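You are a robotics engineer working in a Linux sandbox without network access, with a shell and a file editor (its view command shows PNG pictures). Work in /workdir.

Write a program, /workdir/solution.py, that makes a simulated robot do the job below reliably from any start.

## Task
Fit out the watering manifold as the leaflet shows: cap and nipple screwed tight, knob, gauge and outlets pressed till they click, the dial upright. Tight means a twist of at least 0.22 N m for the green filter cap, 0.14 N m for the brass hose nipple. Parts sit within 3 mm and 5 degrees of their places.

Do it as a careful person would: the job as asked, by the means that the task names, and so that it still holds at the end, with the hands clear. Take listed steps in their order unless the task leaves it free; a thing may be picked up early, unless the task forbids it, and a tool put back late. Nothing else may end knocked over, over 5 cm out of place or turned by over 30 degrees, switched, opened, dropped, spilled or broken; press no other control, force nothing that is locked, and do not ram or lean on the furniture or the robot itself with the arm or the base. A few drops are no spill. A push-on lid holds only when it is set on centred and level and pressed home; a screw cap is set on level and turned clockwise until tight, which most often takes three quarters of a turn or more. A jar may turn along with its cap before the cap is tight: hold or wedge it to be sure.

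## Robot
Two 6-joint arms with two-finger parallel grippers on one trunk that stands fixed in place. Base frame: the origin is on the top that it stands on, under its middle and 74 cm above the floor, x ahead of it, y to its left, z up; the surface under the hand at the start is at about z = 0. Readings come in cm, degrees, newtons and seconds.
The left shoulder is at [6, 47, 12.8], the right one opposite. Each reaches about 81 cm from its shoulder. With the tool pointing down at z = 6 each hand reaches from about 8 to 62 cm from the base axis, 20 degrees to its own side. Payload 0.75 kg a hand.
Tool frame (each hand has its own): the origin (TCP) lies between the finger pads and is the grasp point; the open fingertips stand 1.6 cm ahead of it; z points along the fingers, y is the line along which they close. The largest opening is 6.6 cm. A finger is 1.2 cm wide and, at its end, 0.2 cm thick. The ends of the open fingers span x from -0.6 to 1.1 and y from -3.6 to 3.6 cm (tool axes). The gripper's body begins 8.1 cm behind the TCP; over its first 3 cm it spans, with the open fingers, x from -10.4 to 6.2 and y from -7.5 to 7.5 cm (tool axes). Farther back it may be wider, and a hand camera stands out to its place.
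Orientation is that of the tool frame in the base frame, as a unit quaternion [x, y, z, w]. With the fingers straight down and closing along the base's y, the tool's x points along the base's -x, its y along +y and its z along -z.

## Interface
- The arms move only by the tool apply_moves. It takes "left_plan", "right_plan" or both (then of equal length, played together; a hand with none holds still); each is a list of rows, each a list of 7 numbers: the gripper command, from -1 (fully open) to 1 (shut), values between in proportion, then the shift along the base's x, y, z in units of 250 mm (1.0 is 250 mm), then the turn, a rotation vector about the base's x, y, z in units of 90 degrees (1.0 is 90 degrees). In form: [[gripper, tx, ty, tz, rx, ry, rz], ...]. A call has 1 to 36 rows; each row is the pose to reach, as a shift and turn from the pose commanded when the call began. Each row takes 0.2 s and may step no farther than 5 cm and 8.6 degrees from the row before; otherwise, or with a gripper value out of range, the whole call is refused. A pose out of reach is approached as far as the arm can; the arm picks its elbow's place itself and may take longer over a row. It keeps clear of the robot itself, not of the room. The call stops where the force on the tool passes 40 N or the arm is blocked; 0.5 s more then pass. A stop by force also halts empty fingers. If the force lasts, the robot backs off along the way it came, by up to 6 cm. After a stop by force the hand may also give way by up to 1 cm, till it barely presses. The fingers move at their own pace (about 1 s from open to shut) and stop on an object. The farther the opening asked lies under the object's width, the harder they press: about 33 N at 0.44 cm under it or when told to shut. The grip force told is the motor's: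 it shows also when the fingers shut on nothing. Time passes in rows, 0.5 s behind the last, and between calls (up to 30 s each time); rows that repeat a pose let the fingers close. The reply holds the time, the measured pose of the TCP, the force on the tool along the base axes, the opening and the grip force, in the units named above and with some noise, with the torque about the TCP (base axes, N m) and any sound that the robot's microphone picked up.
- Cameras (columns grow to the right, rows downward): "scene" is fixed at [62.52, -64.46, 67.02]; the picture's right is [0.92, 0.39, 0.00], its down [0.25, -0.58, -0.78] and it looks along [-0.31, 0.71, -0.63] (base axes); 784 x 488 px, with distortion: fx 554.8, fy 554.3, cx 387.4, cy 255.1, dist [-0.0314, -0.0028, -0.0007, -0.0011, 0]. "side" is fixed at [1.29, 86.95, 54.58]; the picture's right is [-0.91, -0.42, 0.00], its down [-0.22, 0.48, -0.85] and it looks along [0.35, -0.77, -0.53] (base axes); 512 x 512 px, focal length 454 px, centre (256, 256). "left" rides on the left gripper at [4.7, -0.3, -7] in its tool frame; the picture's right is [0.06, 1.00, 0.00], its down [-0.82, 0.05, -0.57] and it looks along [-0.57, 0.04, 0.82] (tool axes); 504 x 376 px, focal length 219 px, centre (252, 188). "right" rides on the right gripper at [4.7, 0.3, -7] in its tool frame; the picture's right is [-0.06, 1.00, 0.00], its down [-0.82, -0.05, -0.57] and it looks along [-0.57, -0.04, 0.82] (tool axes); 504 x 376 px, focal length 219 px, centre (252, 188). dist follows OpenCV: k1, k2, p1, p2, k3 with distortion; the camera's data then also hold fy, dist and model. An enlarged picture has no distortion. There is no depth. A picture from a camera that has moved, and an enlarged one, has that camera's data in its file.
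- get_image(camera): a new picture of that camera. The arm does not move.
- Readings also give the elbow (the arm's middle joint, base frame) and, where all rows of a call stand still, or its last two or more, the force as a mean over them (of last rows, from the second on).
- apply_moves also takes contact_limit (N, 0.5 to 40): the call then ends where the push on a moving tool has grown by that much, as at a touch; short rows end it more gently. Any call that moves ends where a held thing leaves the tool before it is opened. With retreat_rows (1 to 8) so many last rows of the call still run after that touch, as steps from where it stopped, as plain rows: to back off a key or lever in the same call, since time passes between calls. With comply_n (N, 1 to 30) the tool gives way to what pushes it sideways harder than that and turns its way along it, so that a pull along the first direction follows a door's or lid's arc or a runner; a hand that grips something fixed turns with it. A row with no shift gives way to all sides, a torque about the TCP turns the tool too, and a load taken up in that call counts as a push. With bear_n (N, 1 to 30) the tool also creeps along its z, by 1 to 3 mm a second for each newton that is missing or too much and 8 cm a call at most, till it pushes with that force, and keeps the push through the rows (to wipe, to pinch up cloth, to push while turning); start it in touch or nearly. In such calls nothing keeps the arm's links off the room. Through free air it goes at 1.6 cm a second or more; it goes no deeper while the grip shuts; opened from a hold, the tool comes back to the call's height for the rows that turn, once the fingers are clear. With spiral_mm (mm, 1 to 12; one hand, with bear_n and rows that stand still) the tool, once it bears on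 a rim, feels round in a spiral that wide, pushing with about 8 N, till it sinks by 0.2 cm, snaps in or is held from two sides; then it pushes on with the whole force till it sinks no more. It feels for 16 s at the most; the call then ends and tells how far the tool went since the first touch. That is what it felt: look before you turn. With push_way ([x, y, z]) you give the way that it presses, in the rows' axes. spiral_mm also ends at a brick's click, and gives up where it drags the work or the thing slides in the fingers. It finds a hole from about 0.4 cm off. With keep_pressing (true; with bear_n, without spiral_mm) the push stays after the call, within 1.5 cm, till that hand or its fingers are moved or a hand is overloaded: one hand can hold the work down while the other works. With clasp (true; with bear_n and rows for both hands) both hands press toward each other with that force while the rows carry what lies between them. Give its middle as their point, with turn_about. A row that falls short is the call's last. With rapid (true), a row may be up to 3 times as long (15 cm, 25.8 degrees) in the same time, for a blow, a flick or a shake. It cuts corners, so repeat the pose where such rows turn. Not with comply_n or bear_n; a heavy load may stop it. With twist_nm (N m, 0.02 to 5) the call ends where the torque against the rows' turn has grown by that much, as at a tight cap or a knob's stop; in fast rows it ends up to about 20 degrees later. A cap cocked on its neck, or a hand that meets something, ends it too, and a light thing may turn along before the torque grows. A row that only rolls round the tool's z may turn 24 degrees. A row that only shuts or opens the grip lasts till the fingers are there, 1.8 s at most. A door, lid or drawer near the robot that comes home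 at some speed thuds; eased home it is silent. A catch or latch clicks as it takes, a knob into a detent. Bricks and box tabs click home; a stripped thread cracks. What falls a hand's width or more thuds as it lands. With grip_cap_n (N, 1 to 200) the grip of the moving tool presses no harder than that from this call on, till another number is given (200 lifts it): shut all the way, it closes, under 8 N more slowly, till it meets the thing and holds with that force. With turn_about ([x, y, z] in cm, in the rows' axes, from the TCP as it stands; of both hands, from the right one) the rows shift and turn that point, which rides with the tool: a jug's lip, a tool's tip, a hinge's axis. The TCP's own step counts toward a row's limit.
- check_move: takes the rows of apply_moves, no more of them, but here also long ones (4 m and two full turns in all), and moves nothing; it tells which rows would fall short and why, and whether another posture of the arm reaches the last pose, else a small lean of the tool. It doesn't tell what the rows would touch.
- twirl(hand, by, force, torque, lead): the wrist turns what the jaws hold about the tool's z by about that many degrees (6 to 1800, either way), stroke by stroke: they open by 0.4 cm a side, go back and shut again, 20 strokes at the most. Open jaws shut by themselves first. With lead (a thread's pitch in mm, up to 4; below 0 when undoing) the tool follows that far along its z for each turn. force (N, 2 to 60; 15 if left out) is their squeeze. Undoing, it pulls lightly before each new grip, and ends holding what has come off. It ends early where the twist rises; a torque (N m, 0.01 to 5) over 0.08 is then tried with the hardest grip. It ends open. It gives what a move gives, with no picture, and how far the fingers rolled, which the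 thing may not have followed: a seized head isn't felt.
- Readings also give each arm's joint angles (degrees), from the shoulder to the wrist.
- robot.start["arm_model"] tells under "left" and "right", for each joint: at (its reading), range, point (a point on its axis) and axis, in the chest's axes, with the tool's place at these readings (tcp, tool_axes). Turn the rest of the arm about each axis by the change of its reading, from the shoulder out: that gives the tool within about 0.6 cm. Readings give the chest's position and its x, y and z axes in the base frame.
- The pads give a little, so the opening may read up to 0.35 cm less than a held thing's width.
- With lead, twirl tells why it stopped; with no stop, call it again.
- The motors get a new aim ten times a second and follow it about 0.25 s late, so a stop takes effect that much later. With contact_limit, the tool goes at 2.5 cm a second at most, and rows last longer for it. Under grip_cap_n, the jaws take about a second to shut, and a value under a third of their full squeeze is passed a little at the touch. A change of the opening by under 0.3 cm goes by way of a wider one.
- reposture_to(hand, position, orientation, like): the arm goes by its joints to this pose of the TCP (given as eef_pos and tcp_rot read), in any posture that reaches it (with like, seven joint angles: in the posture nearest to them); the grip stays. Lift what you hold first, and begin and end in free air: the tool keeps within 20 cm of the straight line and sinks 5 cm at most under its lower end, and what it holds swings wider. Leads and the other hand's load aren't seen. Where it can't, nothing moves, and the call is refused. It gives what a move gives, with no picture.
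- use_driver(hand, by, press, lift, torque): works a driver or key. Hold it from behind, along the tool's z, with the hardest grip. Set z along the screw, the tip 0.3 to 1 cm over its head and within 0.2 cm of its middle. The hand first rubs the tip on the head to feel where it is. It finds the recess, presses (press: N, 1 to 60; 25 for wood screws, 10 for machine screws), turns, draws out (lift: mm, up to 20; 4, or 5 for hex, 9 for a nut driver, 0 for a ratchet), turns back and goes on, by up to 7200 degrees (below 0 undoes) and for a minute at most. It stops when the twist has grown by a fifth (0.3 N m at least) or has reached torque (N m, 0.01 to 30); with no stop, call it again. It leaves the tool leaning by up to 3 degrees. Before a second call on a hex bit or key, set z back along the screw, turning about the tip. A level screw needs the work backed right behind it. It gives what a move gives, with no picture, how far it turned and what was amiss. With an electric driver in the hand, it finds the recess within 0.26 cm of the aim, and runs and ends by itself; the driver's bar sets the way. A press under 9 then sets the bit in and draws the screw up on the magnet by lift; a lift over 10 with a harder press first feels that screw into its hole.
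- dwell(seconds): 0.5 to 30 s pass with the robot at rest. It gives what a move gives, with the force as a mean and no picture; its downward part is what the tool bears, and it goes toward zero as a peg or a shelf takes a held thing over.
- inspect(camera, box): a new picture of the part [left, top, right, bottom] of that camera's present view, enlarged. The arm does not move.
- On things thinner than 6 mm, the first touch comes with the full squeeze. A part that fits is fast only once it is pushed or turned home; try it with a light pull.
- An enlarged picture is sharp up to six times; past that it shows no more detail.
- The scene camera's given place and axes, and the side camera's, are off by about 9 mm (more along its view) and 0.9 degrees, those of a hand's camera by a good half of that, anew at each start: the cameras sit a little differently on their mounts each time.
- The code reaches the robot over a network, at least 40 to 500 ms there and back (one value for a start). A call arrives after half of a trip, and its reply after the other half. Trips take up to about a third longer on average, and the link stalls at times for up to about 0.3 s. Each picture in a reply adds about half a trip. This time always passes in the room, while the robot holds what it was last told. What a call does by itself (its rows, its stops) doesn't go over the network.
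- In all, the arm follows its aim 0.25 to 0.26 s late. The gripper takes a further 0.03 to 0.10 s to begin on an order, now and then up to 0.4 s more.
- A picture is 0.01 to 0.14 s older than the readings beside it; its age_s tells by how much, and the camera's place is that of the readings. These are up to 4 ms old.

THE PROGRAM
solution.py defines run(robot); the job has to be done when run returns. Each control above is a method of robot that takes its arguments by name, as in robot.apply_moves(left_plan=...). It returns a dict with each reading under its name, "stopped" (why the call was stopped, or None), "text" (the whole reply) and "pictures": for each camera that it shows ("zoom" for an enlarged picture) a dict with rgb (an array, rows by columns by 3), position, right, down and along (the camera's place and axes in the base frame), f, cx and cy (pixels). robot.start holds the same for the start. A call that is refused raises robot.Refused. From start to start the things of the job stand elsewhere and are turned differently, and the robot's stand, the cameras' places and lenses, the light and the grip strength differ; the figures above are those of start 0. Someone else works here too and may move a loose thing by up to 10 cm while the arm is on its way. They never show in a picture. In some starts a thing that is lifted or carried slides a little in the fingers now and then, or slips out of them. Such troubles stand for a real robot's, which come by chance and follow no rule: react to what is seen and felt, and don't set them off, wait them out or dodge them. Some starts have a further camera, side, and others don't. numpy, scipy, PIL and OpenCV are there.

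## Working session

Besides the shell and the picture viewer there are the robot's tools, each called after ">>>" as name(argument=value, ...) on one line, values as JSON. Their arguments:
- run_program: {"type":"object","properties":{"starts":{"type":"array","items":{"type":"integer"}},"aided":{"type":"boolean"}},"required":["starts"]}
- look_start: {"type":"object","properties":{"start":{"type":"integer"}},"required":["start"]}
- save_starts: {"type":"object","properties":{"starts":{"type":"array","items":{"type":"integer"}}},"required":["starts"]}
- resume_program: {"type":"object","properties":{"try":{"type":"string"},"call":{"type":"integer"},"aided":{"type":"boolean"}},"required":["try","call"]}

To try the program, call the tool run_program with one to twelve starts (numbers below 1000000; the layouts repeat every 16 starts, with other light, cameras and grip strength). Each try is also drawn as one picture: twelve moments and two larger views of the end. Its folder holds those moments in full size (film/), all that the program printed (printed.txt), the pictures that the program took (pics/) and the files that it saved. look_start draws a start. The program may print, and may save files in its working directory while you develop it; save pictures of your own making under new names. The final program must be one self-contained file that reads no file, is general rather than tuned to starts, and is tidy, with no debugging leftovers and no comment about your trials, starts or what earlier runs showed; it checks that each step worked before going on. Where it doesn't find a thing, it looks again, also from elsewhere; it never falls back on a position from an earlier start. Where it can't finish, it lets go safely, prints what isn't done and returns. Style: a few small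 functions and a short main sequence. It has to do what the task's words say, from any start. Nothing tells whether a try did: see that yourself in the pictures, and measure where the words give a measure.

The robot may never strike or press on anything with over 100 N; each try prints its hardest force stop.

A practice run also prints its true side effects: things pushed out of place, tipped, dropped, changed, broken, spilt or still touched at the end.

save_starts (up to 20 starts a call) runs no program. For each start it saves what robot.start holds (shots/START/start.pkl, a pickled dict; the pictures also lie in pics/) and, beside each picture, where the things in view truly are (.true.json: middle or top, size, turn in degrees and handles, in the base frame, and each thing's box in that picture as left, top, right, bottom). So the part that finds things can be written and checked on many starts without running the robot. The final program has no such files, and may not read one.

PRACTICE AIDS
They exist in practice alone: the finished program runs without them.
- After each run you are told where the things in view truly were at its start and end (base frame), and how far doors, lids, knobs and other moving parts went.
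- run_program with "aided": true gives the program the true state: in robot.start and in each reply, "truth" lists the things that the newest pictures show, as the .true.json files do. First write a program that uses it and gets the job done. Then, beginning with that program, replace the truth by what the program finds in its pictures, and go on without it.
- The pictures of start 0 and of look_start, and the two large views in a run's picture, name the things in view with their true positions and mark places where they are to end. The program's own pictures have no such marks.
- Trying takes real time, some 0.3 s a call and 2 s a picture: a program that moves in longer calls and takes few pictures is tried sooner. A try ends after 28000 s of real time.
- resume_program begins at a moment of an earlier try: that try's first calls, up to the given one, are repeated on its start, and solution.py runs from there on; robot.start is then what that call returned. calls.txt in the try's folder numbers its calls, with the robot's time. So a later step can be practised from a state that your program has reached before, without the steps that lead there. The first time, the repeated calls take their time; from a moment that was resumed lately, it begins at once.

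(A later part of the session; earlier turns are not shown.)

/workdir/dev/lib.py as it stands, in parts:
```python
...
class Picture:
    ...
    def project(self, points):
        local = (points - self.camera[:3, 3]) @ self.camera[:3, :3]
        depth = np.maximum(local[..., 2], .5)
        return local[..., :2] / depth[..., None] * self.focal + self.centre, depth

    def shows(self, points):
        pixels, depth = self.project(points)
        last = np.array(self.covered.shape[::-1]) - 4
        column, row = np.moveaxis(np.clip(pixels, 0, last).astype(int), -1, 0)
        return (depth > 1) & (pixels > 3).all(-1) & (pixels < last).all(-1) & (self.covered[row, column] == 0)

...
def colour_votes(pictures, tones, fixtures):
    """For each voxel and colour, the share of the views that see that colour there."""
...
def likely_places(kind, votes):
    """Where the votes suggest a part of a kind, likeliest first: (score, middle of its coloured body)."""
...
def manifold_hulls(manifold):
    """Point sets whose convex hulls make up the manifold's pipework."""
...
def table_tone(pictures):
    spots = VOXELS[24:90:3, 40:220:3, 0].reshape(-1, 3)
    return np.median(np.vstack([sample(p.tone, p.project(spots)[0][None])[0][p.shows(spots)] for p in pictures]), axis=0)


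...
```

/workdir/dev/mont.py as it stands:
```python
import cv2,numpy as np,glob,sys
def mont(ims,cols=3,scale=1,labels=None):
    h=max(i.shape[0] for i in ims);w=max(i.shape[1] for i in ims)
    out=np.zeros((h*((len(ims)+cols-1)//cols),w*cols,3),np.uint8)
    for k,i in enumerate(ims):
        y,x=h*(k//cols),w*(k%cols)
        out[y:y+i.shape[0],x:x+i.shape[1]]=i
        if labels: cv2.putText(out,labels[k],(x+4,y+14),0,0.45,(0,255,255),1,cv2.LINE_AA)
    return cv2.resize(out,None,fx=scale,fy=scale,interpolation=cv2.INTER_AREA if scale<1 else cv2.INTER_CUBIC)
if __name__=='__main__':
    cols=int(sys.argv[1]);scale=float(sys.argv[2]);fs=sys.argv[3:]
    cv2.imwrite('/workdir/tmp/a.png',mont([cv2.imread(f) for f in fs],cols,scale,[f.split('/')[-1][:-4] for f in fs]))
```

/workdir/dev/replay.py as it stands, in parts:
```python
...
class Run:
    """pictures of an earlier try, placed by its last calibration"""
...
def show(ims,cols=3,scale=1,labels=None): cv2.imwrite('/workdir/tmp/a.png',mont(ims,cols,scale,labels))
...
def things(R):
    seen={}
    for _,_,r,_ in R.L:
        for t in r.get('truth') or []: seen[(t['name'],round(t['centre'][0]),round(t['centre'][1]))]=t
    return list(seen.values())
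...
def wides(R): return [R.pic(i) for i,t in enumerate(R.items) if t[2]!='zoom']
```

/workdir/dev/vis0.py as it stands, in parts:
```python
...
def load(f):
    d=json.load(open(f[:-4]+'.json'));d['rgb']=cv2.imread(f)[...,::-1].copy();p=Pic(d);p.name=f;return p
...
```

```bash
cd /workdir; for s in 65 64 ; do awk '/^== nipple/{p=1} /^== knob/{p=0} p' runs/024_start$s/say.txt | cut -c1-190 | head -60; echo ------; done; awk '/^== cap/{p=1} /^== nipple/{p=0} p' runs/024_start64/say.txt | cut -c1-190 | tail -22
```

```text
== nipple call 233 t 520.9 cpu 177
 study nipple left share 0.71 [23.86 34.06 -0.03] axis [-0. -0.  1.] T[23.9, 34.1] tilt 0 yaw 64.0 z[0.0, 4.2] call 237
 pick left [0. 0.] (1.3, 0, 0) share 0.78 [ 0.04 -0.02 -0.15] call 240 t 539.8
  at [ 0.16 -0.03  0.02]
  width 2.76 T[23.9, 34.1] tilt 0 yaw 64.0 z[0.0, 4.2]
   held 0.82 0.82 > 0.82  [0.32 0.06 3.5 ] [ 0.07 -0.01 -0.14] w 2.76 T[36.6, 21.2] tilt 1 yaw 64.0 z[8.9, 13.2] call 246
   held 0.81 0.83 > 0.83  [-0.03  0.23  1.73] [0.   0.   0.01] w 2.76 T[36.7, 20.9] tilt 1 yaw 68.0 z[7.7, 12.0] call 248
   manifold 0.62 [-0.02 -0.04  0.03]
  miss [-0.06  0.12  1.87] [-0.2   0.26 -1.45]
   held 0.82 0.83 > 0.83  [0.04 0.1  2.59] [ 0.01 -0.    0.01] w 2.76 T[36.5, 21.1] tilt 1 yaw 70.0 z[6.3, 10.6] call 251
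   manifold 0.63 [-0.02 -0.06  0.04]
  miss [0.03 0.16 2.55] [ 0.01  0.04 -0.  ]
   held 0.81 0.83 > 0.83  [ 0.01 -0.13  0.16] [ 0.    0.   -0.01] w 2.76 T[36.5, 21.2] tilt 1 yaw 72.0 z[6.2, 10.5] call 254
   manifold 0.62 [-0.04 -0.07  0.04]
  miss [-0.42  0.01  0.29] [-0.06 -0.08  0.02]
   held 0.80 0.81 > 0.81  [-0.09  0.07 -0.44] [0.   0.   0.01] w 2.76 T[36.4, 21.1] tilt 1 yaw 72.0 z[6.4, 10.6] call 257
   manifold 0.62 [-0.03 -0.05  0.04]
  miss [-0.05 -0.02 -0.62] [ 0.06  0.01 -0.03]
  bear4 0.51 0 T[36.5, 21.2] tilt 0 yaw 72.0 z[5.2, 9.4]
  in 0.51 0 T[36.5, 21.2] tilt 0 yaw 72.0 z[5.2, 9.4] call 260
  stroke 216 h 0.43 twist -0.02 w 2.73 T[36.5, 21.2] tilt 0 yaw -146.0 z[5.1, 9.3]
   regrip [-1.19 -1.    0.  ] [-0.08 -0.18  1.11]
  stroke 328 h 0.25 twist 0.03 w 2.78 T[36.5, 21.2] tilt 0 yaw -115.0 z[4.9, 9.1]
   regrip [-0.2  -1.12  0.01] [ 0.06 -0.09  0.54]
  stroke 328 h 0.07 twist -0.00 w 2.78 T[36.5, 21.2] tilt 0 yaw -84.0 z[4.7, 8.9]
   regrip [-0.15 -1.02  0.  ] [ 0.04 -0.08  0.55]
   STOP stopped in row 15 (left hand): the torque grew by the amount asked; the commanded pose is now the measured one call 280
  stroke 277 h 0.00 twist 0.03 w 1.8 T[36.5, 21.2] tilt 0 yaw 78.0 z[4.6, 8.8]
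   STOP stopped in row 7 (left hand): the force on the tool passed its limit at 60 N (the readings are from after the stop); the commanded pose is now the measured one call 282
TROUBLE the left arm was stopped: stopped in row 7 (left hand): the force on the tool passed its limit at 60 N (the readings are from after the stop); the commanded pose is now the measured 

== nipple call 286 t 631.6 cpu 186
 study nipple left share 0.57 [36.48 21.24  4.28] axis [-0.01  0.    1.  ] T[36.5, 21.2] tilt 0 yaw 97.0 z[4.6, 8.8] call 290
  found plug [45.47  6.3   0.15] 1.21
  found plug [ 20.9  -10.04   0.07] 1.11
  found dripper [23.33 -5.49 -0.02] 1.1
  found dripper [ 26.3  -18.39  -0.07] 1.03
  found gauge [55.45 30.65  0.39] 0.99
  found dripper [36.07 -8.38  0.79] 0.97
  found knob [50.66  5.2   0.18] 0.89
  found mister [ 45.76 -31.86   0.73] 0.7
  found mister [ 45.64 -26.32   0.75] 0.66
  found mister [ 40.52 -32.02   0.82] 0.64
  found nipple [36.5  21.11  1.02] 0.56
 study nipple left share 0.65 [36.62 21.28  0.97] axis [-0.01 -0.01  1.  ] T[36.5, 21.2] tilt 0 yaw 97.0 z[4.6, 8.8] call 334
 pick left [90.  0.] (1.3, 0, 0) share 0.70 [ 0.18  0.9  -0.16] call 337 t 795.5
  at [ 0.09  0.08 -0.06]
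  width 2.92 T[36.5, 21.2] tilt 0 yaw 97.0 z[4.6, 8.8]
   STOP stopped in row 3 (left hand): the force on the tool changed by as much as was asked; the commanded pose now lies on the row's line, as far along as the tool got call 342
TROUBLE the nipple did not come up call 344

== nipple call 346 t 811.5 cpu 280
 study nipple left share 0.80 [36.76 20.93  0.56] axis [0.01 0.01 1.  ] T[36.5, 21.2] tilt 0 yaw 97.0 z[4.6, 8.8] call 350
 plan direct 7.7 relay 5.1 94
 pick left [285.   0.] (1.3, 0, 0) share 0.78 [ 0.02  0.   -0.  ] call 353 t 828.4
  at [0.02 0.06 0.01]
  width 2.95 T[36.5, 21.2] tilt 0 yaw 97.0 z[4.6, 8.8]
   STOP stopped in row 3 (left hand): the force on the tool changed by as much as was asked; the commanded pose now lies on the row's line, as far along as the tool got call 357
TROUBLE the nipple did not come up call 359

------
== nipple call 189 t 369.7 cpu 83
 study nipple left share 0.76 [45.34 30.31 -0.11] axis [ 0.01 -0.    1.  ] T[45.3, 30.2] tilt 0 yaw -180.0 z[0.0, 4.2] call 193
 pick left [75.  0.] (1.3, 0, 0) share 0.76 [ 0.06  0.05 -0.18] call 196 t 386.6
  at [-0.1   0.13 -0.12]
  width 2.79 T[45.2, 30.2] tilt 0 yaw -180.0 z[0.0, 4.2]
   held 0.63 0.85 > 0.85  [-0.24  0.16 -0.46] [ 0.16  0.01 -0.03] w 2.79 T[36.9, 26.2] tilt 2 yaw 105.0 z[10.3, 14.7] call 202
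   held 0.86 0.88 > 0.88  [-0.01  0.11 -0.55] [-0.   -0.    0.01] w 2.79 T[36.2, 26.0] tilt 1 yaw 104.0 z[7.3, 11.5] call 204
   manifold 0.73 [ 0.02 -0.06 -0.02]
  miss [-0.09  0.14 -0.33] [ 0.24  0.19 -0.98]
   held 0.84 0.86 > 0.86  [-0.06  0.1  -0.96] [0.   0.   0.01] w 2.79 T[36.4, 26.2] tilt 1 yaw 104.0 z[6.3, 10.6] call 207
   manifold 0.73 [-0.   -0.05  0.01]
  miss [ 0.13 -0.22 -0.92] [ 0.02 -0.03  0.08]
  bear4 0.47 0 T[36.5, 26.2] tilt 0 yaw 104.0 z[5.2, 9.4]
  in 0.47 0 T[36.5, 26.2] tilt 0 yaw 104.0 z[5.2, 9.4] call 210
   regrip [-0.61 -0.31 -0.  ] [-0.08 -0.26  0.66]
  stroke 329 h 0.30 twist 0.08 w 2.82 T[36.5, 26.2] tilt 0 yaw 134.0 z[5.0, 9.2]
   regrip [-0.14 -0.91  0.  ] [ 0.03 -0.05  0.53]
  stroke 327 h 0.12 twist 0.05 w 2.84 T[36.5, 26.2] tilt 0 yaw 168.0 z[4.8, 9.0]
   regrip [-0.09 -0.81  0.  ] [ 0.03 -0.17  0.44]
  stroke 328 h 0.00 twist 0.04 w 2.81 T[36.5, 26.2] tilt 0 yaw -159.0 z[4.7, 8.9]
   regrip [-0.03 -0.96  0.  ] [-0.04 -0.14  0.51]
   STOP stopped in row 11 (left hand): the torque grew by the amount asked; the commanded pose is now the measured one call 234
  stroke 172 h 0.00 twist -0.11 w 2.78 T[36.5, 26.2] tilt 0 yaw 114.0 z[4.6, 8.8]
   regrip [-1.65 -0.9  -0.  ] [ 0.23 -0.2   0.19]
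  tight [0.   0.22 0.26 0.28 0.27 0.27 0.26 0.32 0.34 0.38] T[36.5, 26.2] tilt 0 yaw 104.0 z[4.6, 8.8]
   manifold 0.75 [ 0.05 -0.03 -0.01]
  seated? share 0.72 [ 0.05  0.08 -0.  ] T[36.5, 26.2] tilt 0 yaw 104.0 z[4.6, 8.8]

------
   held 0.83 0.83 > 0.83  [-0.48 -0.21  0.05] [ 0.16  0.03 -0.02] w 4.56 T[37.1, 15.1] tilt 0 yaw -143.0 z[12.9, 16.9] call 148
   held 0.56 0.83 > 0.83  [-0.34  0.11  3.32] [ 0.01 -0.   -0.01] w 4.56 T[36.3, 15.4] tilt 1 yaw -143.0 z[10.9, 15.1] call 150
   manifold 0.71 [ 0.1  -0.02 -0.05]
  miss [0.12 0.71 3.13] [ 0.27  0.12 -1.6 ]
   held 0.61 0.81 > 0.81  [ 0.09 -0.05  1.64] [ 0. -0.  0.] w 4.56 T[36.5, 15.5] tilt 0 yaw -139.0 z[9.2, 13.3] call 154
   manifold 0.73 [ 0.09 -0.01 -0.05]
  miss [-0.17 -0.07  1.42] [0.02 0.03 0.06]
  bear4 0.61 0 T[36.5, 15.5] tilt 1 yaw -139.0 z[6.4, 10.5]
  in 0.61 0 T[36.5, 15.5] tilt 1 yaw -139.0 z[6.4, 10.5] call 157
  stroke 289 h 0.40 twist 0.02 w 4.51 T[36.5, 15.4] tilt 0 yaw -60.0 z[6.1, 10.1]
   regrip [ 0.23 -0.72  0.  ] [-0.02 -0.42  0.87]
  stroke 329 h 0.22 twist 0.00 w 4.53 T[36.5, 15.4] tilt 0 yaw -30.0 z[6.0, 10.0]
   regrip [-0.6  -0.76  0.  ] [-0.08 -0.13  0.64]
  stroke 329 h 0.04 twist -0.00 w 4.52 T[36.5, 15.4] tilt 0 yaw 0.0 z[5.8, 9.8]
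   regrip [-0.5  -0.81  0.  ] [ 0.15 -0.04  0.77]
   STOP stopped in row 9 (left hand): the torque grew by the amount asked; the commanded pose is now the measured one call 177
  stroke 148 h 0.00 twist -0.18 w 4.6 T[36.5, 15.4] tilt 0 yaw -146.0 z[5.7, 9.7]
   regrip [-0.59 -0.76 -0.  ] [-0.   -0.13  0.02]
  tight [0.   0.22 0.29 0.33 0.45 0.49] T[36.5, 15.4] tilt 0 yaw -147.0 z[5.7, 9.7]
   manifold 0.74 [ 0.02 -0.07 -0.01]
  seated? share 0.78 [ 0.1   0.05 -0.22] T[36.5, 15.4] tilt 0 yaw -147.0 z[5.7, 9.7]
```

```bash
cd /workdir; grep -h "tight" runs/024_*/say.txt | cut -c1-150; cat runs/024_start74/say.txt | awk '/^== nipple/{p=1} /^== knob/{p=0} p' | cut -c1-200 | head -50
```

```text
  tight [0.   0.22 0.29 0.33 0.45 0.49] T[36.5, 15.4] tilt 0 yaw -147.0 z[5.7, 9.7]
  tight [0.   0.22 0.26 0.28 0.27 0.27 0.26 0.32 0.34 0.38] T[36.5, 26.2] tilt 0 yaw 104.0 z[4.6, 8.8]
  tight [0.   0.3  0.57 0.72] T[36.5, 10.4] tilt 0 yaw 102.0 z[5.7, 9.7]
  tight [0.   0.1  0.19 0.25 0.26 0.31 0.38 0.43] T[36.5, 21.2] tilt 0 yaw 72.0 z[4.6, 8.8]
  tight [0.   0.25 0.54 0.85] T[36.5, 15.4] tilt 0 yaw -6.0 z[5.7, 9.7]
  not tight [0.   0.17 0.25 0.31 0.29 0.31 0.21 0.13 0.13 0.18 0.21 0.3  0.28 0.32 0.31] T[36.5, 26.2] tilt 0 yaw 91.0 z[4.6, 8.8]
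  tight [0.   0.34 0.27 0.32 0.48 0.45] T[36.5, 26.2] tilt 0 yaw 91.0 z[4.6, 8.8]
  tight [0.   0.33 0.6  0.61] T[31.5, 5.4] tilt 0 yaw -51.0 z[5.7, 9.7]
  tight [0.   0.26 0.28 0.28 0.35 0.28 0.26 0.23 0.2  0.18 0.13 0.15 0.28 0.37 0.46] T[31.5, 16.2] tilt 0 yaw 108.0 z[4.6, 8.8]
  tight [0.   0.3  0.52 0.62] T[36.5, 10.4] tilt 0 yaw 105.0 z[5.7, 9.7]
  tight [0.   0.28 0.6  0.68] T[36.5, 20.4] tilt 0 yaw 52.0 z[5.7, 9.7]
  not tight [ 0.    0.03  0.    0.02  0.07  0.02  0.07 -0.    0.06  0.04  0.04  0.06 -0.01  0.03  0.04] T[36.5, 31.2] tilt 0 yaw -67.0 z[4.6, 8.8]
  tight [0.   0.14 0.14 0.18 0.22 0.25 0.33 0.41 0.35] T[36.5, 31.2] tilt 0 yaw -96.0 z[4.6, 8.8]
  tight [0.   0.25 0.65 0.68] T[36.5, 5.4] tilt 0 yaw -96.0 z[5.7, 9.7]
  not tight [0.   0.2  0.23 0.23 0.32 0.23 0.25 0.28 0.24 0.25 0.24 0.23 0.15 0.1  0.2 ] T[36.5, 16.2] tilt 0 yaw 80.0 z[4.6, 8.8]
  tight [0.   0.27 0.46 0.47] T[36.5, 16.2] tilt 0 yaw 80.0 z[4.6, 8.8]
  tight [0.   0.24 0.49 0.66] T[36.5, 5.4] tilt 0 yaw -72.0 z[5.7, 9.7]
  tight [0.   0.2  0.15 0.1  0.2  0.24 0.26 0.31 0.33 0.42 0.47] T[36.5, 16.2] tilt 0 yaw -173.0 z[4.6, 8.8]
  tight [0.   0.1  0.12 0.16 0.22 0.24 0.24 0.3  0.35 0.44 0.44] T[36.5, 5.4] tilt 0 yaw 166.0 z[5.7, 9.7]
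  tight [0.   0.17 0.26 0.22 0.34 0.31 0.3  0.32 0.39 0.39] T[36.5, 16.2] tilt 0 yaw 151.0 z[4.6, 8.8]
  tight [0.   0.35 0.65 0.72] T[31.5, 0.4] tilt 0 yaw 154.0 z[5.7, 9.7]
  tight [0.   0.29 0.26 0.33 0.51 0.63] T[31.5, 0.4] tilt 0 yaw -97.0 z[5.7, 9.7]
  tight [0.   0.2  0.23 0.25 0.26 0.26 0.3  0.24 0.34 0.38 0.45] T[31.5, 11.2] tilt 0 yaw 142.0 z[4.6, 8.8]
  tight [0.   0.15 0.24 0.26 0.29 0.4  0.47 0.6 ] T[36.5, 15.4] tilt 0 yaw -137.0 z[5.7, 9.7]
  not tight [0.   0.23 0.24 0.28 0.3  0.32 0.17 0.28 0.33 0.31 0.29 0.21 0.32 0.33 0.39] T[36.5, 26.2] tilt 0 yaw -87.0 z[4.6, 8.8]
  tight [0.   0.22 0.43 0.37] T[36.5, 26.2] tilt 0 yaw -87.0 z[4.6, 8.8]
== nipple call 196 t 409.1 cpu 136
 study nipple left share 0.72 [56.61 31.13  1.86] axis [ 0.95  0.14 -0.29] T[58.9, 31.2] tilt 107 yaw 16.0 z[-0.8, 3.3] call 200
 plan direct inf relay 8.4 8
 pick left [188.36   0.  ] (1.3, 0, 0) share 0.83 [-0.04  0.06 -0.06] call 203 t 456.6
  at [-0.09  0.12 -0.02]
  width 2.77 T[58.9, 31.4] tilt 107 yaw 47.0 z[-1.1, 3.6]
   not arrived [  0.12  -0.22   0.7  -20.82 -10.34 -20.89] call 211
   held 0.40 0.78 > 0.78  [-1.39 -0.56  3.36] [ 0.22 -0.1   0.  ] w 2.77 T[17.3, 5.0] tilt 90 yaw 178.0 z[5.2, 8.8] call 213
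 set down [17.    1.81  1.44] [0. 1. 0.]

== nipple call 217 t 483.9 cpu 174
 study nipple left share 0.71 [16.82  2.35  1.92] axis [ 0.01  0.95 -0.3 ] T[17.0, 4.3] tilt 107 yaw 124.0 z[-1.0, 3.5] call 221
 plan direct inf relay 7.0 24
 pick right [89.69  0.  ] (1.3, 0, 0) share 0.84 [ 0.05  0.1  -0.12] call 225 t 536.2
  at [-0.06 -0.08  0.03]
  width 2.76 T[17.0, 4.4] tilt 107 yaw 124.0 z[-1.0, 3.5]
   held 0.78 0.83 > 0.83  [ 0.36 -0.93  0.14] [ 0.03  0.01 -0.01] w 2.76 T[17.3, 4.1] tilt 88 yaw 172.0 z[4.4, 8.0] call 231
 set down [16.43  1.88  1.44] [0.26 0.97 0.  ]

== nipple call 235 t 555.5 cpu 214
 study nipple left share 0.71 [16.46  2.44  1.93] axis [ 0.26  0.92 -0.3 ] T[17.2, 4.4] tilt 107 yaw 125.0 z[-1.1, 3.7] call 240
 plan direct inf relay 6.9 23
 pick right [74.2  0. ] (1.3, 0, 0) share 0.79 [ 0.08  0.1  -0.1 ] call 244 t 611.5
  at [-0.02 -0.05 -0.17]
  width 2.72 T[17.2, 4.4] tilt 107 yaw 122.0 z[-1.1, 3.6]
   held 0.83 0.82 > 0.83  [ 0.04 -0.09 -0.17] [ 0.05 -0.01 -0.02] w 2.71 T[17.3, 4.1] tilt 89 yaw 169.0 z[4.4, 8.1] call 251
 set down [16.43  1.88  1.45] [0.26 0.97 0.  ]

== nipple call 255 t 631.2 cpu 254
 study nipple left share 0.71 [16.26  2.57  1.96] axis [ 0.28  0.91 -0.31] T[17.1, 4.5] tilt 107 yaw 130.0 z[-1.2, 3.7] call 260
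 plan direct inf relay 6.9 24
 pick right [72.84  0.  ] (1.3, 0, 0) share 0.81 [ 0.03  0.13 -0.15] call 264 t 686.5
  at [-0.1   0.08 -0.04]
  width 2.76 T[17.0, 4.5] tilt 107 yaw 134.0 z[-1.2, 3.8]
   held 0.80 0.84 > 0.84  [ 0.29 -0.29  0.75] [ 0.05  0.01 -0.04] w 2.76 T[17.1, 4.2] tilt 88 yaw 168.0 z[4.2, 8.2] call 272
 set down [16.43  1.88  1.45] [0.26 0.97 0.  ]

== nipple call 276 t 708.0 cpu 296
 study nipple left share 0.72 [16.61  2.53  1.94] axis [ 0.23  0.92 -0.3 ] T[17.3, 4.5] tilt 107 yaw 142.0 z[-1.3, 3.8] call 281
 plan direct inf relay 7.0 23
 pick right [75.83  0.  ] (1.3, 0, 0) share 0.82 [ 0.06  0.14 -0.14] call 285 t 764.2
  at [-0.08  0.01 -0.04]
  width 2.77 T[17.3, 4.5] tilt 107 yaw 143.0 z[-1.3, 3.8]
   held 0.82 0.82 > 0.82  [ 0.05 -0.25  0.38] [ 0.07  0.01 -0.02] w 2.77 T[17.3, 4.1] tilt 88 yaw 167.0 z[4.2, 8.3] call 291
 set down [16.43  1.88  1.45] [0.26 0.97 0.  ]

== nipple call 295 t 784.1 cpu 342
 study nipple left share 0.76 [16.44  2.49  1.96] axis [ 0.25  0.92 -0.31] T[17.2, 4.4] tilt 107 yaw 141.0 z[-1.3, 3.8] call 300
 plan direct inf relay 7.0 23
 pick right [74.64  0.  ] (1.3, 0, 0) share 0.82 [ 0.07  0.09 -0.13] call 304 t 840.0
```

```bash
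cd /workdir/dev; cat > q1.py <<'E'
import pickle,glob,re,collections
C=collections.Counter();where=collections.defaultdict(list)
for d in sorted(glob.glob('/workdir/runs/0[12]*')):
    try: L=pickle.load(open(d+'/log.pkl','rb'))
    except Exception: continue
    for n,(name,k,r,_) in enumerate(L):
        for key in ('stopped','heard'):
            if r.get(key):
                s=key+':'+re.sub(r'[-\d.]+','#',str(r[key]))[:130]; C[s]+=1; where[s].append(d[-11:]+'@%d'%n)
for s,c in C.most_common(): print(c,s,where[s][:4] if c<9 else '')
E
python3 q1.py; ls /workdir/runs | cut -c1-3 | uniq -c | tail -9
```

```text
175 heard:snap 
45 stopped:stopped in row # (left hand): the torque grew by the amount asked; the commanded pose is now the measured one 
17 stopped:stopped in row # (left hand): the force on the tool passed its limit at # N (the readings are from after the stop); the commanded  
12 stopped:stopped in row # (left hand): the force on the tool changed by as much as was asked; the commanded pose now lies on the row's line 
8 stopped:the jaws are shut, and hold nothing ['020_start13@247', '020_start13@248', '020_start13@249', '020_start13@250']
7 stopped:stopped in row # (right hand): it sank and bears again, or is held from two sides; the commanded pose is now the measured one ['/011_start3@302', '/011_start6@384', '/011_start7@277', '/011_start7@297']
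5 stopped:stopped in row # (left hand): it sank and bears again, or is held from two sides; the commanded pose is now the measured one ['024_start65@200', '024_start66@166', '024_start67@367', '024_start69@358']
2 stopped:the grip shut on nothing ['020_start13@246', '020_start13@488']
2 stopped:the twist at the wrist rose to the torque asked for ['020_start13@487', '/020_start2@163']
1 stopped:stopped in row # (right hand): the force on the tool passed its limit at # N (the readings are from after the stop); the commanded ['/011_start9@374']
1 heard:pop ['/020_start2@923']
1 stopped:stopped in row # (left hand): the arm was blocked (hand on something outside); the commanded pose is now the measured one ['024_start68@547']
      1 016
     12 017
      4 018
      6 019
      2 020
      1 021
      1 022
      1 023
     12 024
```

```bash
cd /workdir; grep -n "^==\|study\|found\|TROUBLE\|^left\|^right\|leaflets\| pick\|plan" runs/024_start68/say.txt | cut -c1-175 | head -150
```

```text
1:left 0.62/3.5 0.66/4.2 0.69/3.6 0.65/3.3 0.72/3.7 0.68/3.6 2
2:right 0.60/2.6 0.61/3.0 0.58/3.4 0.62/3.5 0.62/3.4 0.63/1.6 4
4:== ring call 35 t 66.0 cpu 22
5:leaflets [(array([55.29, -1.84]), 0.37), (array([ 55.41, -69.8 ]), 0.59)]
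6:  found plug [ 41.24 -39.36  -0.  ] 1.07
7:  found dripper [24.02 -1.24 -0.05] 0.96
8:  found dripper [ 53.59 -33.96   0.05] 0.94
9:  found dripper [ 11.82 -28.17  -0.03] 0.84
10:  found knob [32.03 12.46  0.79] 0.82
11:  found ring [12.26  4.63 -0.09] 0.8
12:  found screen [60.56 26.02 -0.07] 0.8
13:  found gauge [49.34  4.56 -0.02] 0.75
14:  found plug [ 37.66 -13.64  -0.19] 0.73
15:  found mister [ 45.34 -25.11   0.66] 0.66
16:  found nipple [17.83 41.27 -0.28] 0.65
17:  found mister [ 42.91 -30.21   0.77] 0.6
18:  found cap [19.59 20.42 -1.36] 0.56
19:  found mister [ 38.19 -27.78   1.77] 0.56
20: study ring left share 0.57 [11.96  4.47 -0.07] axis [0.01 0.05 1.  ] T[12.9, 4.5] tilt 0 yaw 12.0 z[0.0, 0.5] call 78
21: study ring right share 0.31 [ 44.1  -28.69   2.28] axis [ 0.83 -0.56  0.  ] T[12.9, 4.5] tilt 0 yaw 12.0 z[0.0, 0.5] call 83
22: study ring right share 0.51 [ 46.2  -45.89   1.84] axis [0.74 0.03 0.67] T[12.9, 4.5] tilt 0 yaw 12.0 z[0.0, 0.5] call 87
23: study ring left share 0.32 [38.13 28.2   1.8 ] axis [ 0.01 -0.99  0.12] T[12.9, 4.5] tilt 0 yaw 12.0 z[0.0, 0.5] call 92
24:TROUBLE no ring was found call 92
26:== ring call 94 t 308.6 cpu 206
27: study ring left share 0.33 [38.06 28.17  1.81] axis [ 0.01 -0.99  0.14] T[12.9, 4.5] tilt 0 yaw 12.0 z[0.0, 0.5] call 98
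28:  found plug [ 41.17 -39.33  -0.01] 0.96
29:  found dripper [24.02 -1.32 -0.03] 0.94
30:  found dripper [ 53.62 -33.98   0.07] 0.91
31:  found dripper [ 11.94 -28.08   0.01] 0.87
32:  found screen [60.55 25.94 -0.16] 0.83
33:  found gauge [49.29  4.5  -0.1 ] 0.81
34:  found knob [32.13 12.5   0.79] 0.79
35:  found plug [ 31.64 -13.5   -0.8 ] 0.76
36:  found nipple [17.75 41.14 -0.47] 0.64
37:  found mister [ 42.89 -30.15   0.69] 0.62
38:  found cap [19.51 20.28 -1.09] 0.6
39:  found mister [ 45.34 -25.06   0.59] 0.57
40:  found mister [ 38.03 -28.01   0.78] 0.52
41:  found ring [36.46 40.24  1.07] 0.27
42: study ring left share 0.31 [36.48 41.17  2.19] axis [-0.01  0.98  0.19] T[12.9, 4.5] tilt 0 yaw 12.0 z[0.0, 0.5] call 142
43: study ring left share 0.68 [12.04  4.83  0.18] axis [ 0.03 -0.02  1.  ] T[12.9, 4.5] tilt 0 yaw 12.0 z[0.0, 0.5] call 146
44: pick left [15.  0.] (1.3, 0, 0) share 0.84 [ 0.03 -0.07  0.09] call 149 t 520.3
58:== screen call 168 t 545.0 cpu 357
59: study screen left share 0.53 [64.62 25.2   1.07] axis [-1.    0.05  0.01] T[60.7, 25.4] tilt 0 yaw 29.0 z[0.0, 5.8] call 172
60:  found plug [ 41.24 -39.31  -0.06] 1.05
61:  found dripper [ 53.64 -33.97   0.04] 0.96
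62:  found gauge [49.36  4.49 -0.  ] 0.88
63:  found dripper [ 11.87 -28.13  -0.06] 0.83
64:  found plug [ 31.52 -13.32  -0.74] 0.83
65:  found dripper [24.08 -1.22  0.04] 0.82
66:  found knob [32.1  12.53  0.8 ] 0.8
67:  found nipple [17.65 41.23 -0.48] 0.7
68:  found screen [60.46 26.07 -0.04] 0.7
69:  found mister [ 45.35 -25.13   0.65] 0.68
70:  found cap [19.71 20.46 -1.21] 0.58
71:  found mister [ 38.29 -27.95   0.76] 0.58
72:  found mister [ 42.99 -30.21   0.67] 0.58
73: study screen left share 0.70 [60.16 25.37 -0.56] axis [0.01 0.01 1.  ] T[60.7, 25.4] tilt 0 yaw 29.0 z[0.0, 5.8] call 216
74: pick left [315.  30.] (1.3, 0, 0) share 0.99 [-0.09  0.03  0.09] call 219 t 705.8
95:== cap call 244 t 738.8 cpu 458
96: study cap left share 0.67 [19.19 19.81  0.05] axis [-0.    0.02  1.  ] T[19.8, 19.8] tilt 0 yaw 113.0 z[0.0, 4.0] call 248
97: pick left [0. 0.] (1.3, 0, 0) share 0.83 [ 0.    0.26 -0.09] call 251 t 783.8
128:== nipple call 310 t 890.7 cpu 500
129: study nipple left share 0.58 [17.7  41.49 -0.13] axis [-0.01 -0.01  1.  ] T[18.2, 40.9] tilt 0 yaw 5.0 z[0.0, 4.2] call 315
130:  found plug [ 41.25 -39.3   -0.07] 1.03
131:  found dripper [24.02 -1.28  0.07] 0.93
132:  found dripper [ 53.74 -34.04   0.02] 0.87
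133:  found dripper [ 11.83 -28.1    0.03] 0.83
134:  found knob [31.99 12.48  0.78] 0.8
135:  found plug [ 31.48 -13.23  -0.76] 0.79
136:  found gauge [49.31  4.47 -0.02] 0.77
137:  found mister [ 45.29 -25.2    0.82] 0.63
138:  found mister [ 42.96 -30.23   0.62] 0.6
139:  found mister [ 38.12 -27.97  -0.  ] 0.52
140:  found nipple [17.85 41.22 -0.41] 0.43
141: study nipple left share 0.59 [17.66 41.47 -0.1 ] axis [-0.  0.  1.] T[18.2, 40.9] tilt 0 yaw 5.0 z[0.0, 4.2] call 359
142: plan direct inf relay 2.7 29
143: pick left [330. -12.] (1.3, 0, 0) share 0.78 [ 0.18 -0.1  -0.14] call 362 t 1066.0
149:== nipple call 373 t 1086.8 cpu 598
150: study nipple left share 0.71 [16.86  4.87  0.22] axis [0.01 0.01 1.  ] T[17.7, 4.6] tilt 0 yaw 32.0 z[0.0, 4.2] call 377
151: pick left [0. 0.] (1.3, 0, 0) share 0.82 [0.1  0.04 0.02] call 380 t 1103.5
178:TROUBLE the left arm was stopped: stopped in row 8 (left hand): the force on the tool passed its limit at 58 N (the readings are from after the stop); the commanded pose i
180:== nipple call 427 t 1193.9 cpu 607
181: study nipple left share 0.52 [35.9  21.47  4.66] axis [0.01 0.   1.  ] T[36.5, 21.2] tilt 0 yaw 49.0 z[4.6, 8.8] call 431
182:  found dripper [ 53.83 -33.95  -0.07] 1.02
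183:  found dripper [23.95 -1.23 -0.08] 0.96
184:  found plug [ 41.2  -39.33   0.01] 0.96
185:  found gauge [49.35  4.51  0.01] 0.93
186:  found knob [32.14 12.47  0.7 ] 0.84
187:  found dripper [ 11.91 -28.11  -0.04] 0.82
188:  found plug [ 31.72 -13.62  -0.7 ] 0.75
189:  found mister [ 45.32 -25.16   0.85] 0.63
190:  found mister [ 42.93 -30.21   0.82] 0.61
191:  found mister [ 38.18 -27.91  -0.09] 0.52
192:  found nipple [36.71 22.1   4.07] 0.25
193: study nipple left share 0.56 [35.81 21.6   4.3 ] axis [-0.01 -0.01  1.  ] T[36.5, 21.2] tilt 0 yaw 49.0 z[4.6, 8.8] call 475
194: study nipple right share 0.33 [ 26.56 -46.63   2.25] axis [ 0.3  -0.95 -0.08] T[36.5, 21.2] tilt 0 yaw 49.0 z[4.6, 8.8] call 480
195:TROUBLE no nipple was found call 480
197:== nipple call 482 t 1385.6 cpu 733
198: study nipple right share 0.32 [ 28.27 -48.14   0.95] axis [-0.55  0.76  0.34] T[36.5, 21.2] tilt 0 yaw 49.0 z[4.6, 8.8] call 486
199:  found plug [ 41.22 -39.34  -0.01] 1.02
200:  found dripper [ 53.78 -33.95  -0.16] 0.95
201:  found dripper [24.03 -1.17 -0.1 ] 0.92
202:  found gauge [49.33  4.46  0.07] 0.92
203:  found dripper [ 11.85 -28.14   0.01] 0.87
204:  found knob [32.25 12.53  0.74] 0.8
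205:  found plug [ 31.68 -13.53  -0.77] 0.73
206:  found mister [ 45.32 -25.16   0.75] 0.66
207:  found mister [ 42.82 -30.29   0.25] 0.56
208:  found mister [ 38.28 -27.92   0.81] 0.56
209:  found nipple [37.19 17.97 -1.24] 0.01
210: study nipple left share 0.60 [35.86 16.59  4.34] axis [ 0.15  0.07 -0.99] T[36.5, 21.2] tilt 0 yaw 49.0 z[4.6, 8.8] call 529
211: plan direct inf relay 21.4 57
212: pick left [270.  46.] (1.3, 0, 0) share 0.26 [ 1.44 -0.43  0.14] call 532 t 1546.0
213:TROUBLE the nipple had been moved call 532
215:== nipple call 534 t 1549.9 cpu 833
216: study nipple left share 0.61 [36.09 16.69  4.53] axis [ 0.1   0.09 -0.99] T[36.5, 21.2] tilt 0 yaw 49.0 z[4.6, 8.8] call 538
217: plan direct inf relay 22.6 14
218: pick left [255.  40.] (1.3, 0, 0) share 0.40 [-0.05  0.03 -0.  ] call 541 t 1593.4
219:TROUBLE the nipple had been moved call 541
221:== nipple call 543 t 1596.9 cpu 866
222: study nipple left share 0.64 [35.96 16.63  4.35] axis [ 0.04  0.06 -1.  ] T[36.5, 21.2] tilt 0 yaw 49.0 z[4.6, 8.8] call 547
223: plan direct inf relay 21.9 71
225:TROUBLE the left arm was stopped: stopped in row 6 (left hand): the arm was blocked (hand on something outside); the commanded pose is now the measured one call 548
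227:== nipple call 550 t 1639.4 cpu 905
228: study nipple left share 0.64 [35.81 16.48  4.22] axis [ 0.05 -0.01 -1.  ] T[36.5, 21.2] tilt 0 yaw 48.0 z[4.6, 8.8] call 554
229: plan direct inf relay 23.0 124
230: pick left [270.  52.] (0.8, 0.3, 0) share 0.12 [ 0.03  0.05 -0.  ] call 557 t 1685.1
231:TROUBLE the nipple had been moved call 557
233:== nipple call 559 t 1688.2 cpu 935
234: study nipple left share 0.77 [35.85 16.21  0.68] axis [0.05 0.1  0.99] T[36.5, 21.2] tilt 0 yaw 48.0 z[4.6, 8.8] call 563
235: plan direct inf relay 5.1 69
236: pick left [255.   0.] (1.3, 0, 0) share 0.88 [-0.04 -0.54  0.13] call 566 t 1709.3
240:TROUBLE the nipple did not come up call 572
242:== nipple call 574 t 1723.3 cpu 942
243: study nipple left share 0.69 [35.92 16.15  0.77] axis [-0.09  0.16  0.98] T[36.5, 21.2] tilt 0 yaw 48.0 z[4.6, 8.8] call 578
244: plan direct inf relay 2.0 78
245: pick left [285.  10.] (1.3, 0, 0) share 0.62 [-0.02  0.   -0.01] call 581 t 1763.9
249:TROUBLE the nipple did not come up call 588
251:== knob call 590 t 1778.7 cpu 975
252: study knob left share 0.66 [31.75 12.23  0.77] axis [0.02 0.02 1.  ] T[32.4, 12.1] tilt 0 yaw -33.0 z[0.8, 4.1] call 594
253: pick left [345.  20.] (1.3, 0, 0) share 0.68 [ 0.11  0.04 -0.16] call 597 t 1826.4
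278:== gauge call 629 t 1871.0 cpu 1023
279: study gauge left share 0.68 [48.79  4.08 -0.32] axis [0.02 0.   1.  ] T[49.7, 4.0] tilt 0 yaw -41.0 z[0.0, 3.9] call 633
281: pick left [315.  20.] (1.3, 0, 0) share 0.98 [ 0.03 -0.04 -0.14] call 636 t 1916.6
314:== plug call 672 t 1965.9 cpu 1060
315: study plug right share 0.61 [ 31.32 -14.28   0.66] axis [0.63 0.04 0.77] T[23.9, 4.3] tilt 0 yaw 65.0 z[0.0, 3.0] call 677
316: plan direct inf relay inf 0
317:TROUBLE no way was found to take a plug call 677
319:== plug call 679 t 2008.6 cpu 1087
```

```bash
cd /workdir/dev; cat > q2.py <<'E'
from replay import *
R=Run('024_start68')
P=[p for p in wides(R) if 35<p.call<78]
print(len(P))
pl=np.array([23.4,4.3,1.5])
ims=[];lab=[]
for p in P:
    if p.shows(pl[None]).all():
        u=p.project(pl[None])[0][0].astype(int)
        im=cv2.copyMakeBorder(p.rgb[...,::-1],60,60,60,60,0)[u[1]:u[1]+120,u[0]:u[0]+120]
        ims.append(cv2.resize(im,None,fx=2,fy=2,interpolation=cv2.INTER_CUBIC));lab.append('%s %.0f'%(p.arm.name,norm(p.camera[:3,3]-pl)))
show(ims,6,1,lab)
tones={arm:table_tone([p for p in P if p.arm is arm]) for arm in R.arms}
print(tones.values())
votes=colour_votes(P,tones,manifold_hulls(R.cal.manifold))
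for s,pl in likely_places('plug',votes['white'])[:40]: print(round(s,2),pl)
print([ (t['name'],t['centre']) for t in things(R) if 'plug' in t['name']][:3])
E
python3 q2.py
```

```text
18
dict_values([array([5.03, 5.12, 4.94], dtype=float32), array([5.23, 5.29, 5.14], dtype=float32)])
0.8 [ 37.66 -13.64   1.55]
0.78 [ 41.15 -39.19   2.6 ]
0.76 [ 31.81 -13.77   1.14]
0.75 [40.56 14.22  1.43]
0.75 [ 37.61 -13.45   1.51]
0.74 [18.64 36.55  0.77]
0.73 [ 41.09 -51.6    1.35]
0.73 [49.02  4.61  3.59]
0.72 [40.56 10.51  1.56]
0.72 [ 55.55 -22.11   2.76]
0.72 [54.95 17.48  1.77]
0.72 [ 46.08 -50.64   1.37]
0.7 [ 55.11 -57.46   2.23]
0.7 [ 55.12 -55.16   2.15]
0.69 [ 46.06 -47.69   1.51]
0.68 [33.4   6.7   1.46]
0.68 [ 46.46 -34.23   1.12]
0.67 [54.73 -3.72  2.01]
0.66 [ 54.8  -11.14   2.43]
0.66 [40.67 17.45  1.56]
0.66 [ 55.36 -49.39   1.66]
0.65 [54.69 -0.6   2.73]
0.65 [ 54.67 -18.25   2.49]
0.65 [ 46.05 -34.77   1.24]
0.65 [44.48 -3.86  1.25]
0.65 [ 36.06 -51.3    1.38]
0.65 [39.41 23.39  0.88]
0.64 [42.85  2.6   2.23]
0.64 [ 31.54 -12.52   1.06]
0.64 [31.88 17.49  2.69]
0.63 [32.67  7.52  1.66]
0.63 [34.31 23.45  0.83]
0.63 [33.12 15.24  2.53]
0.63 [ 12.88 -37.75   0.99]
0.62 [31.34 -6.95  1.85]
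0.62 [ 23.13 -53.75   1.6 ]
0.62 [38.68 23.43  0.91]
0.62 [36.18 -3.44  3.58]
0.62 [ 14.38 -46.18   1.22]
0.62 [31.31 -5.21  2.29]
[('white blanking plug', [41.1, -39.7, 1.5]), ('white blanking plug', [23.9, 4.3, 1.5])]
```

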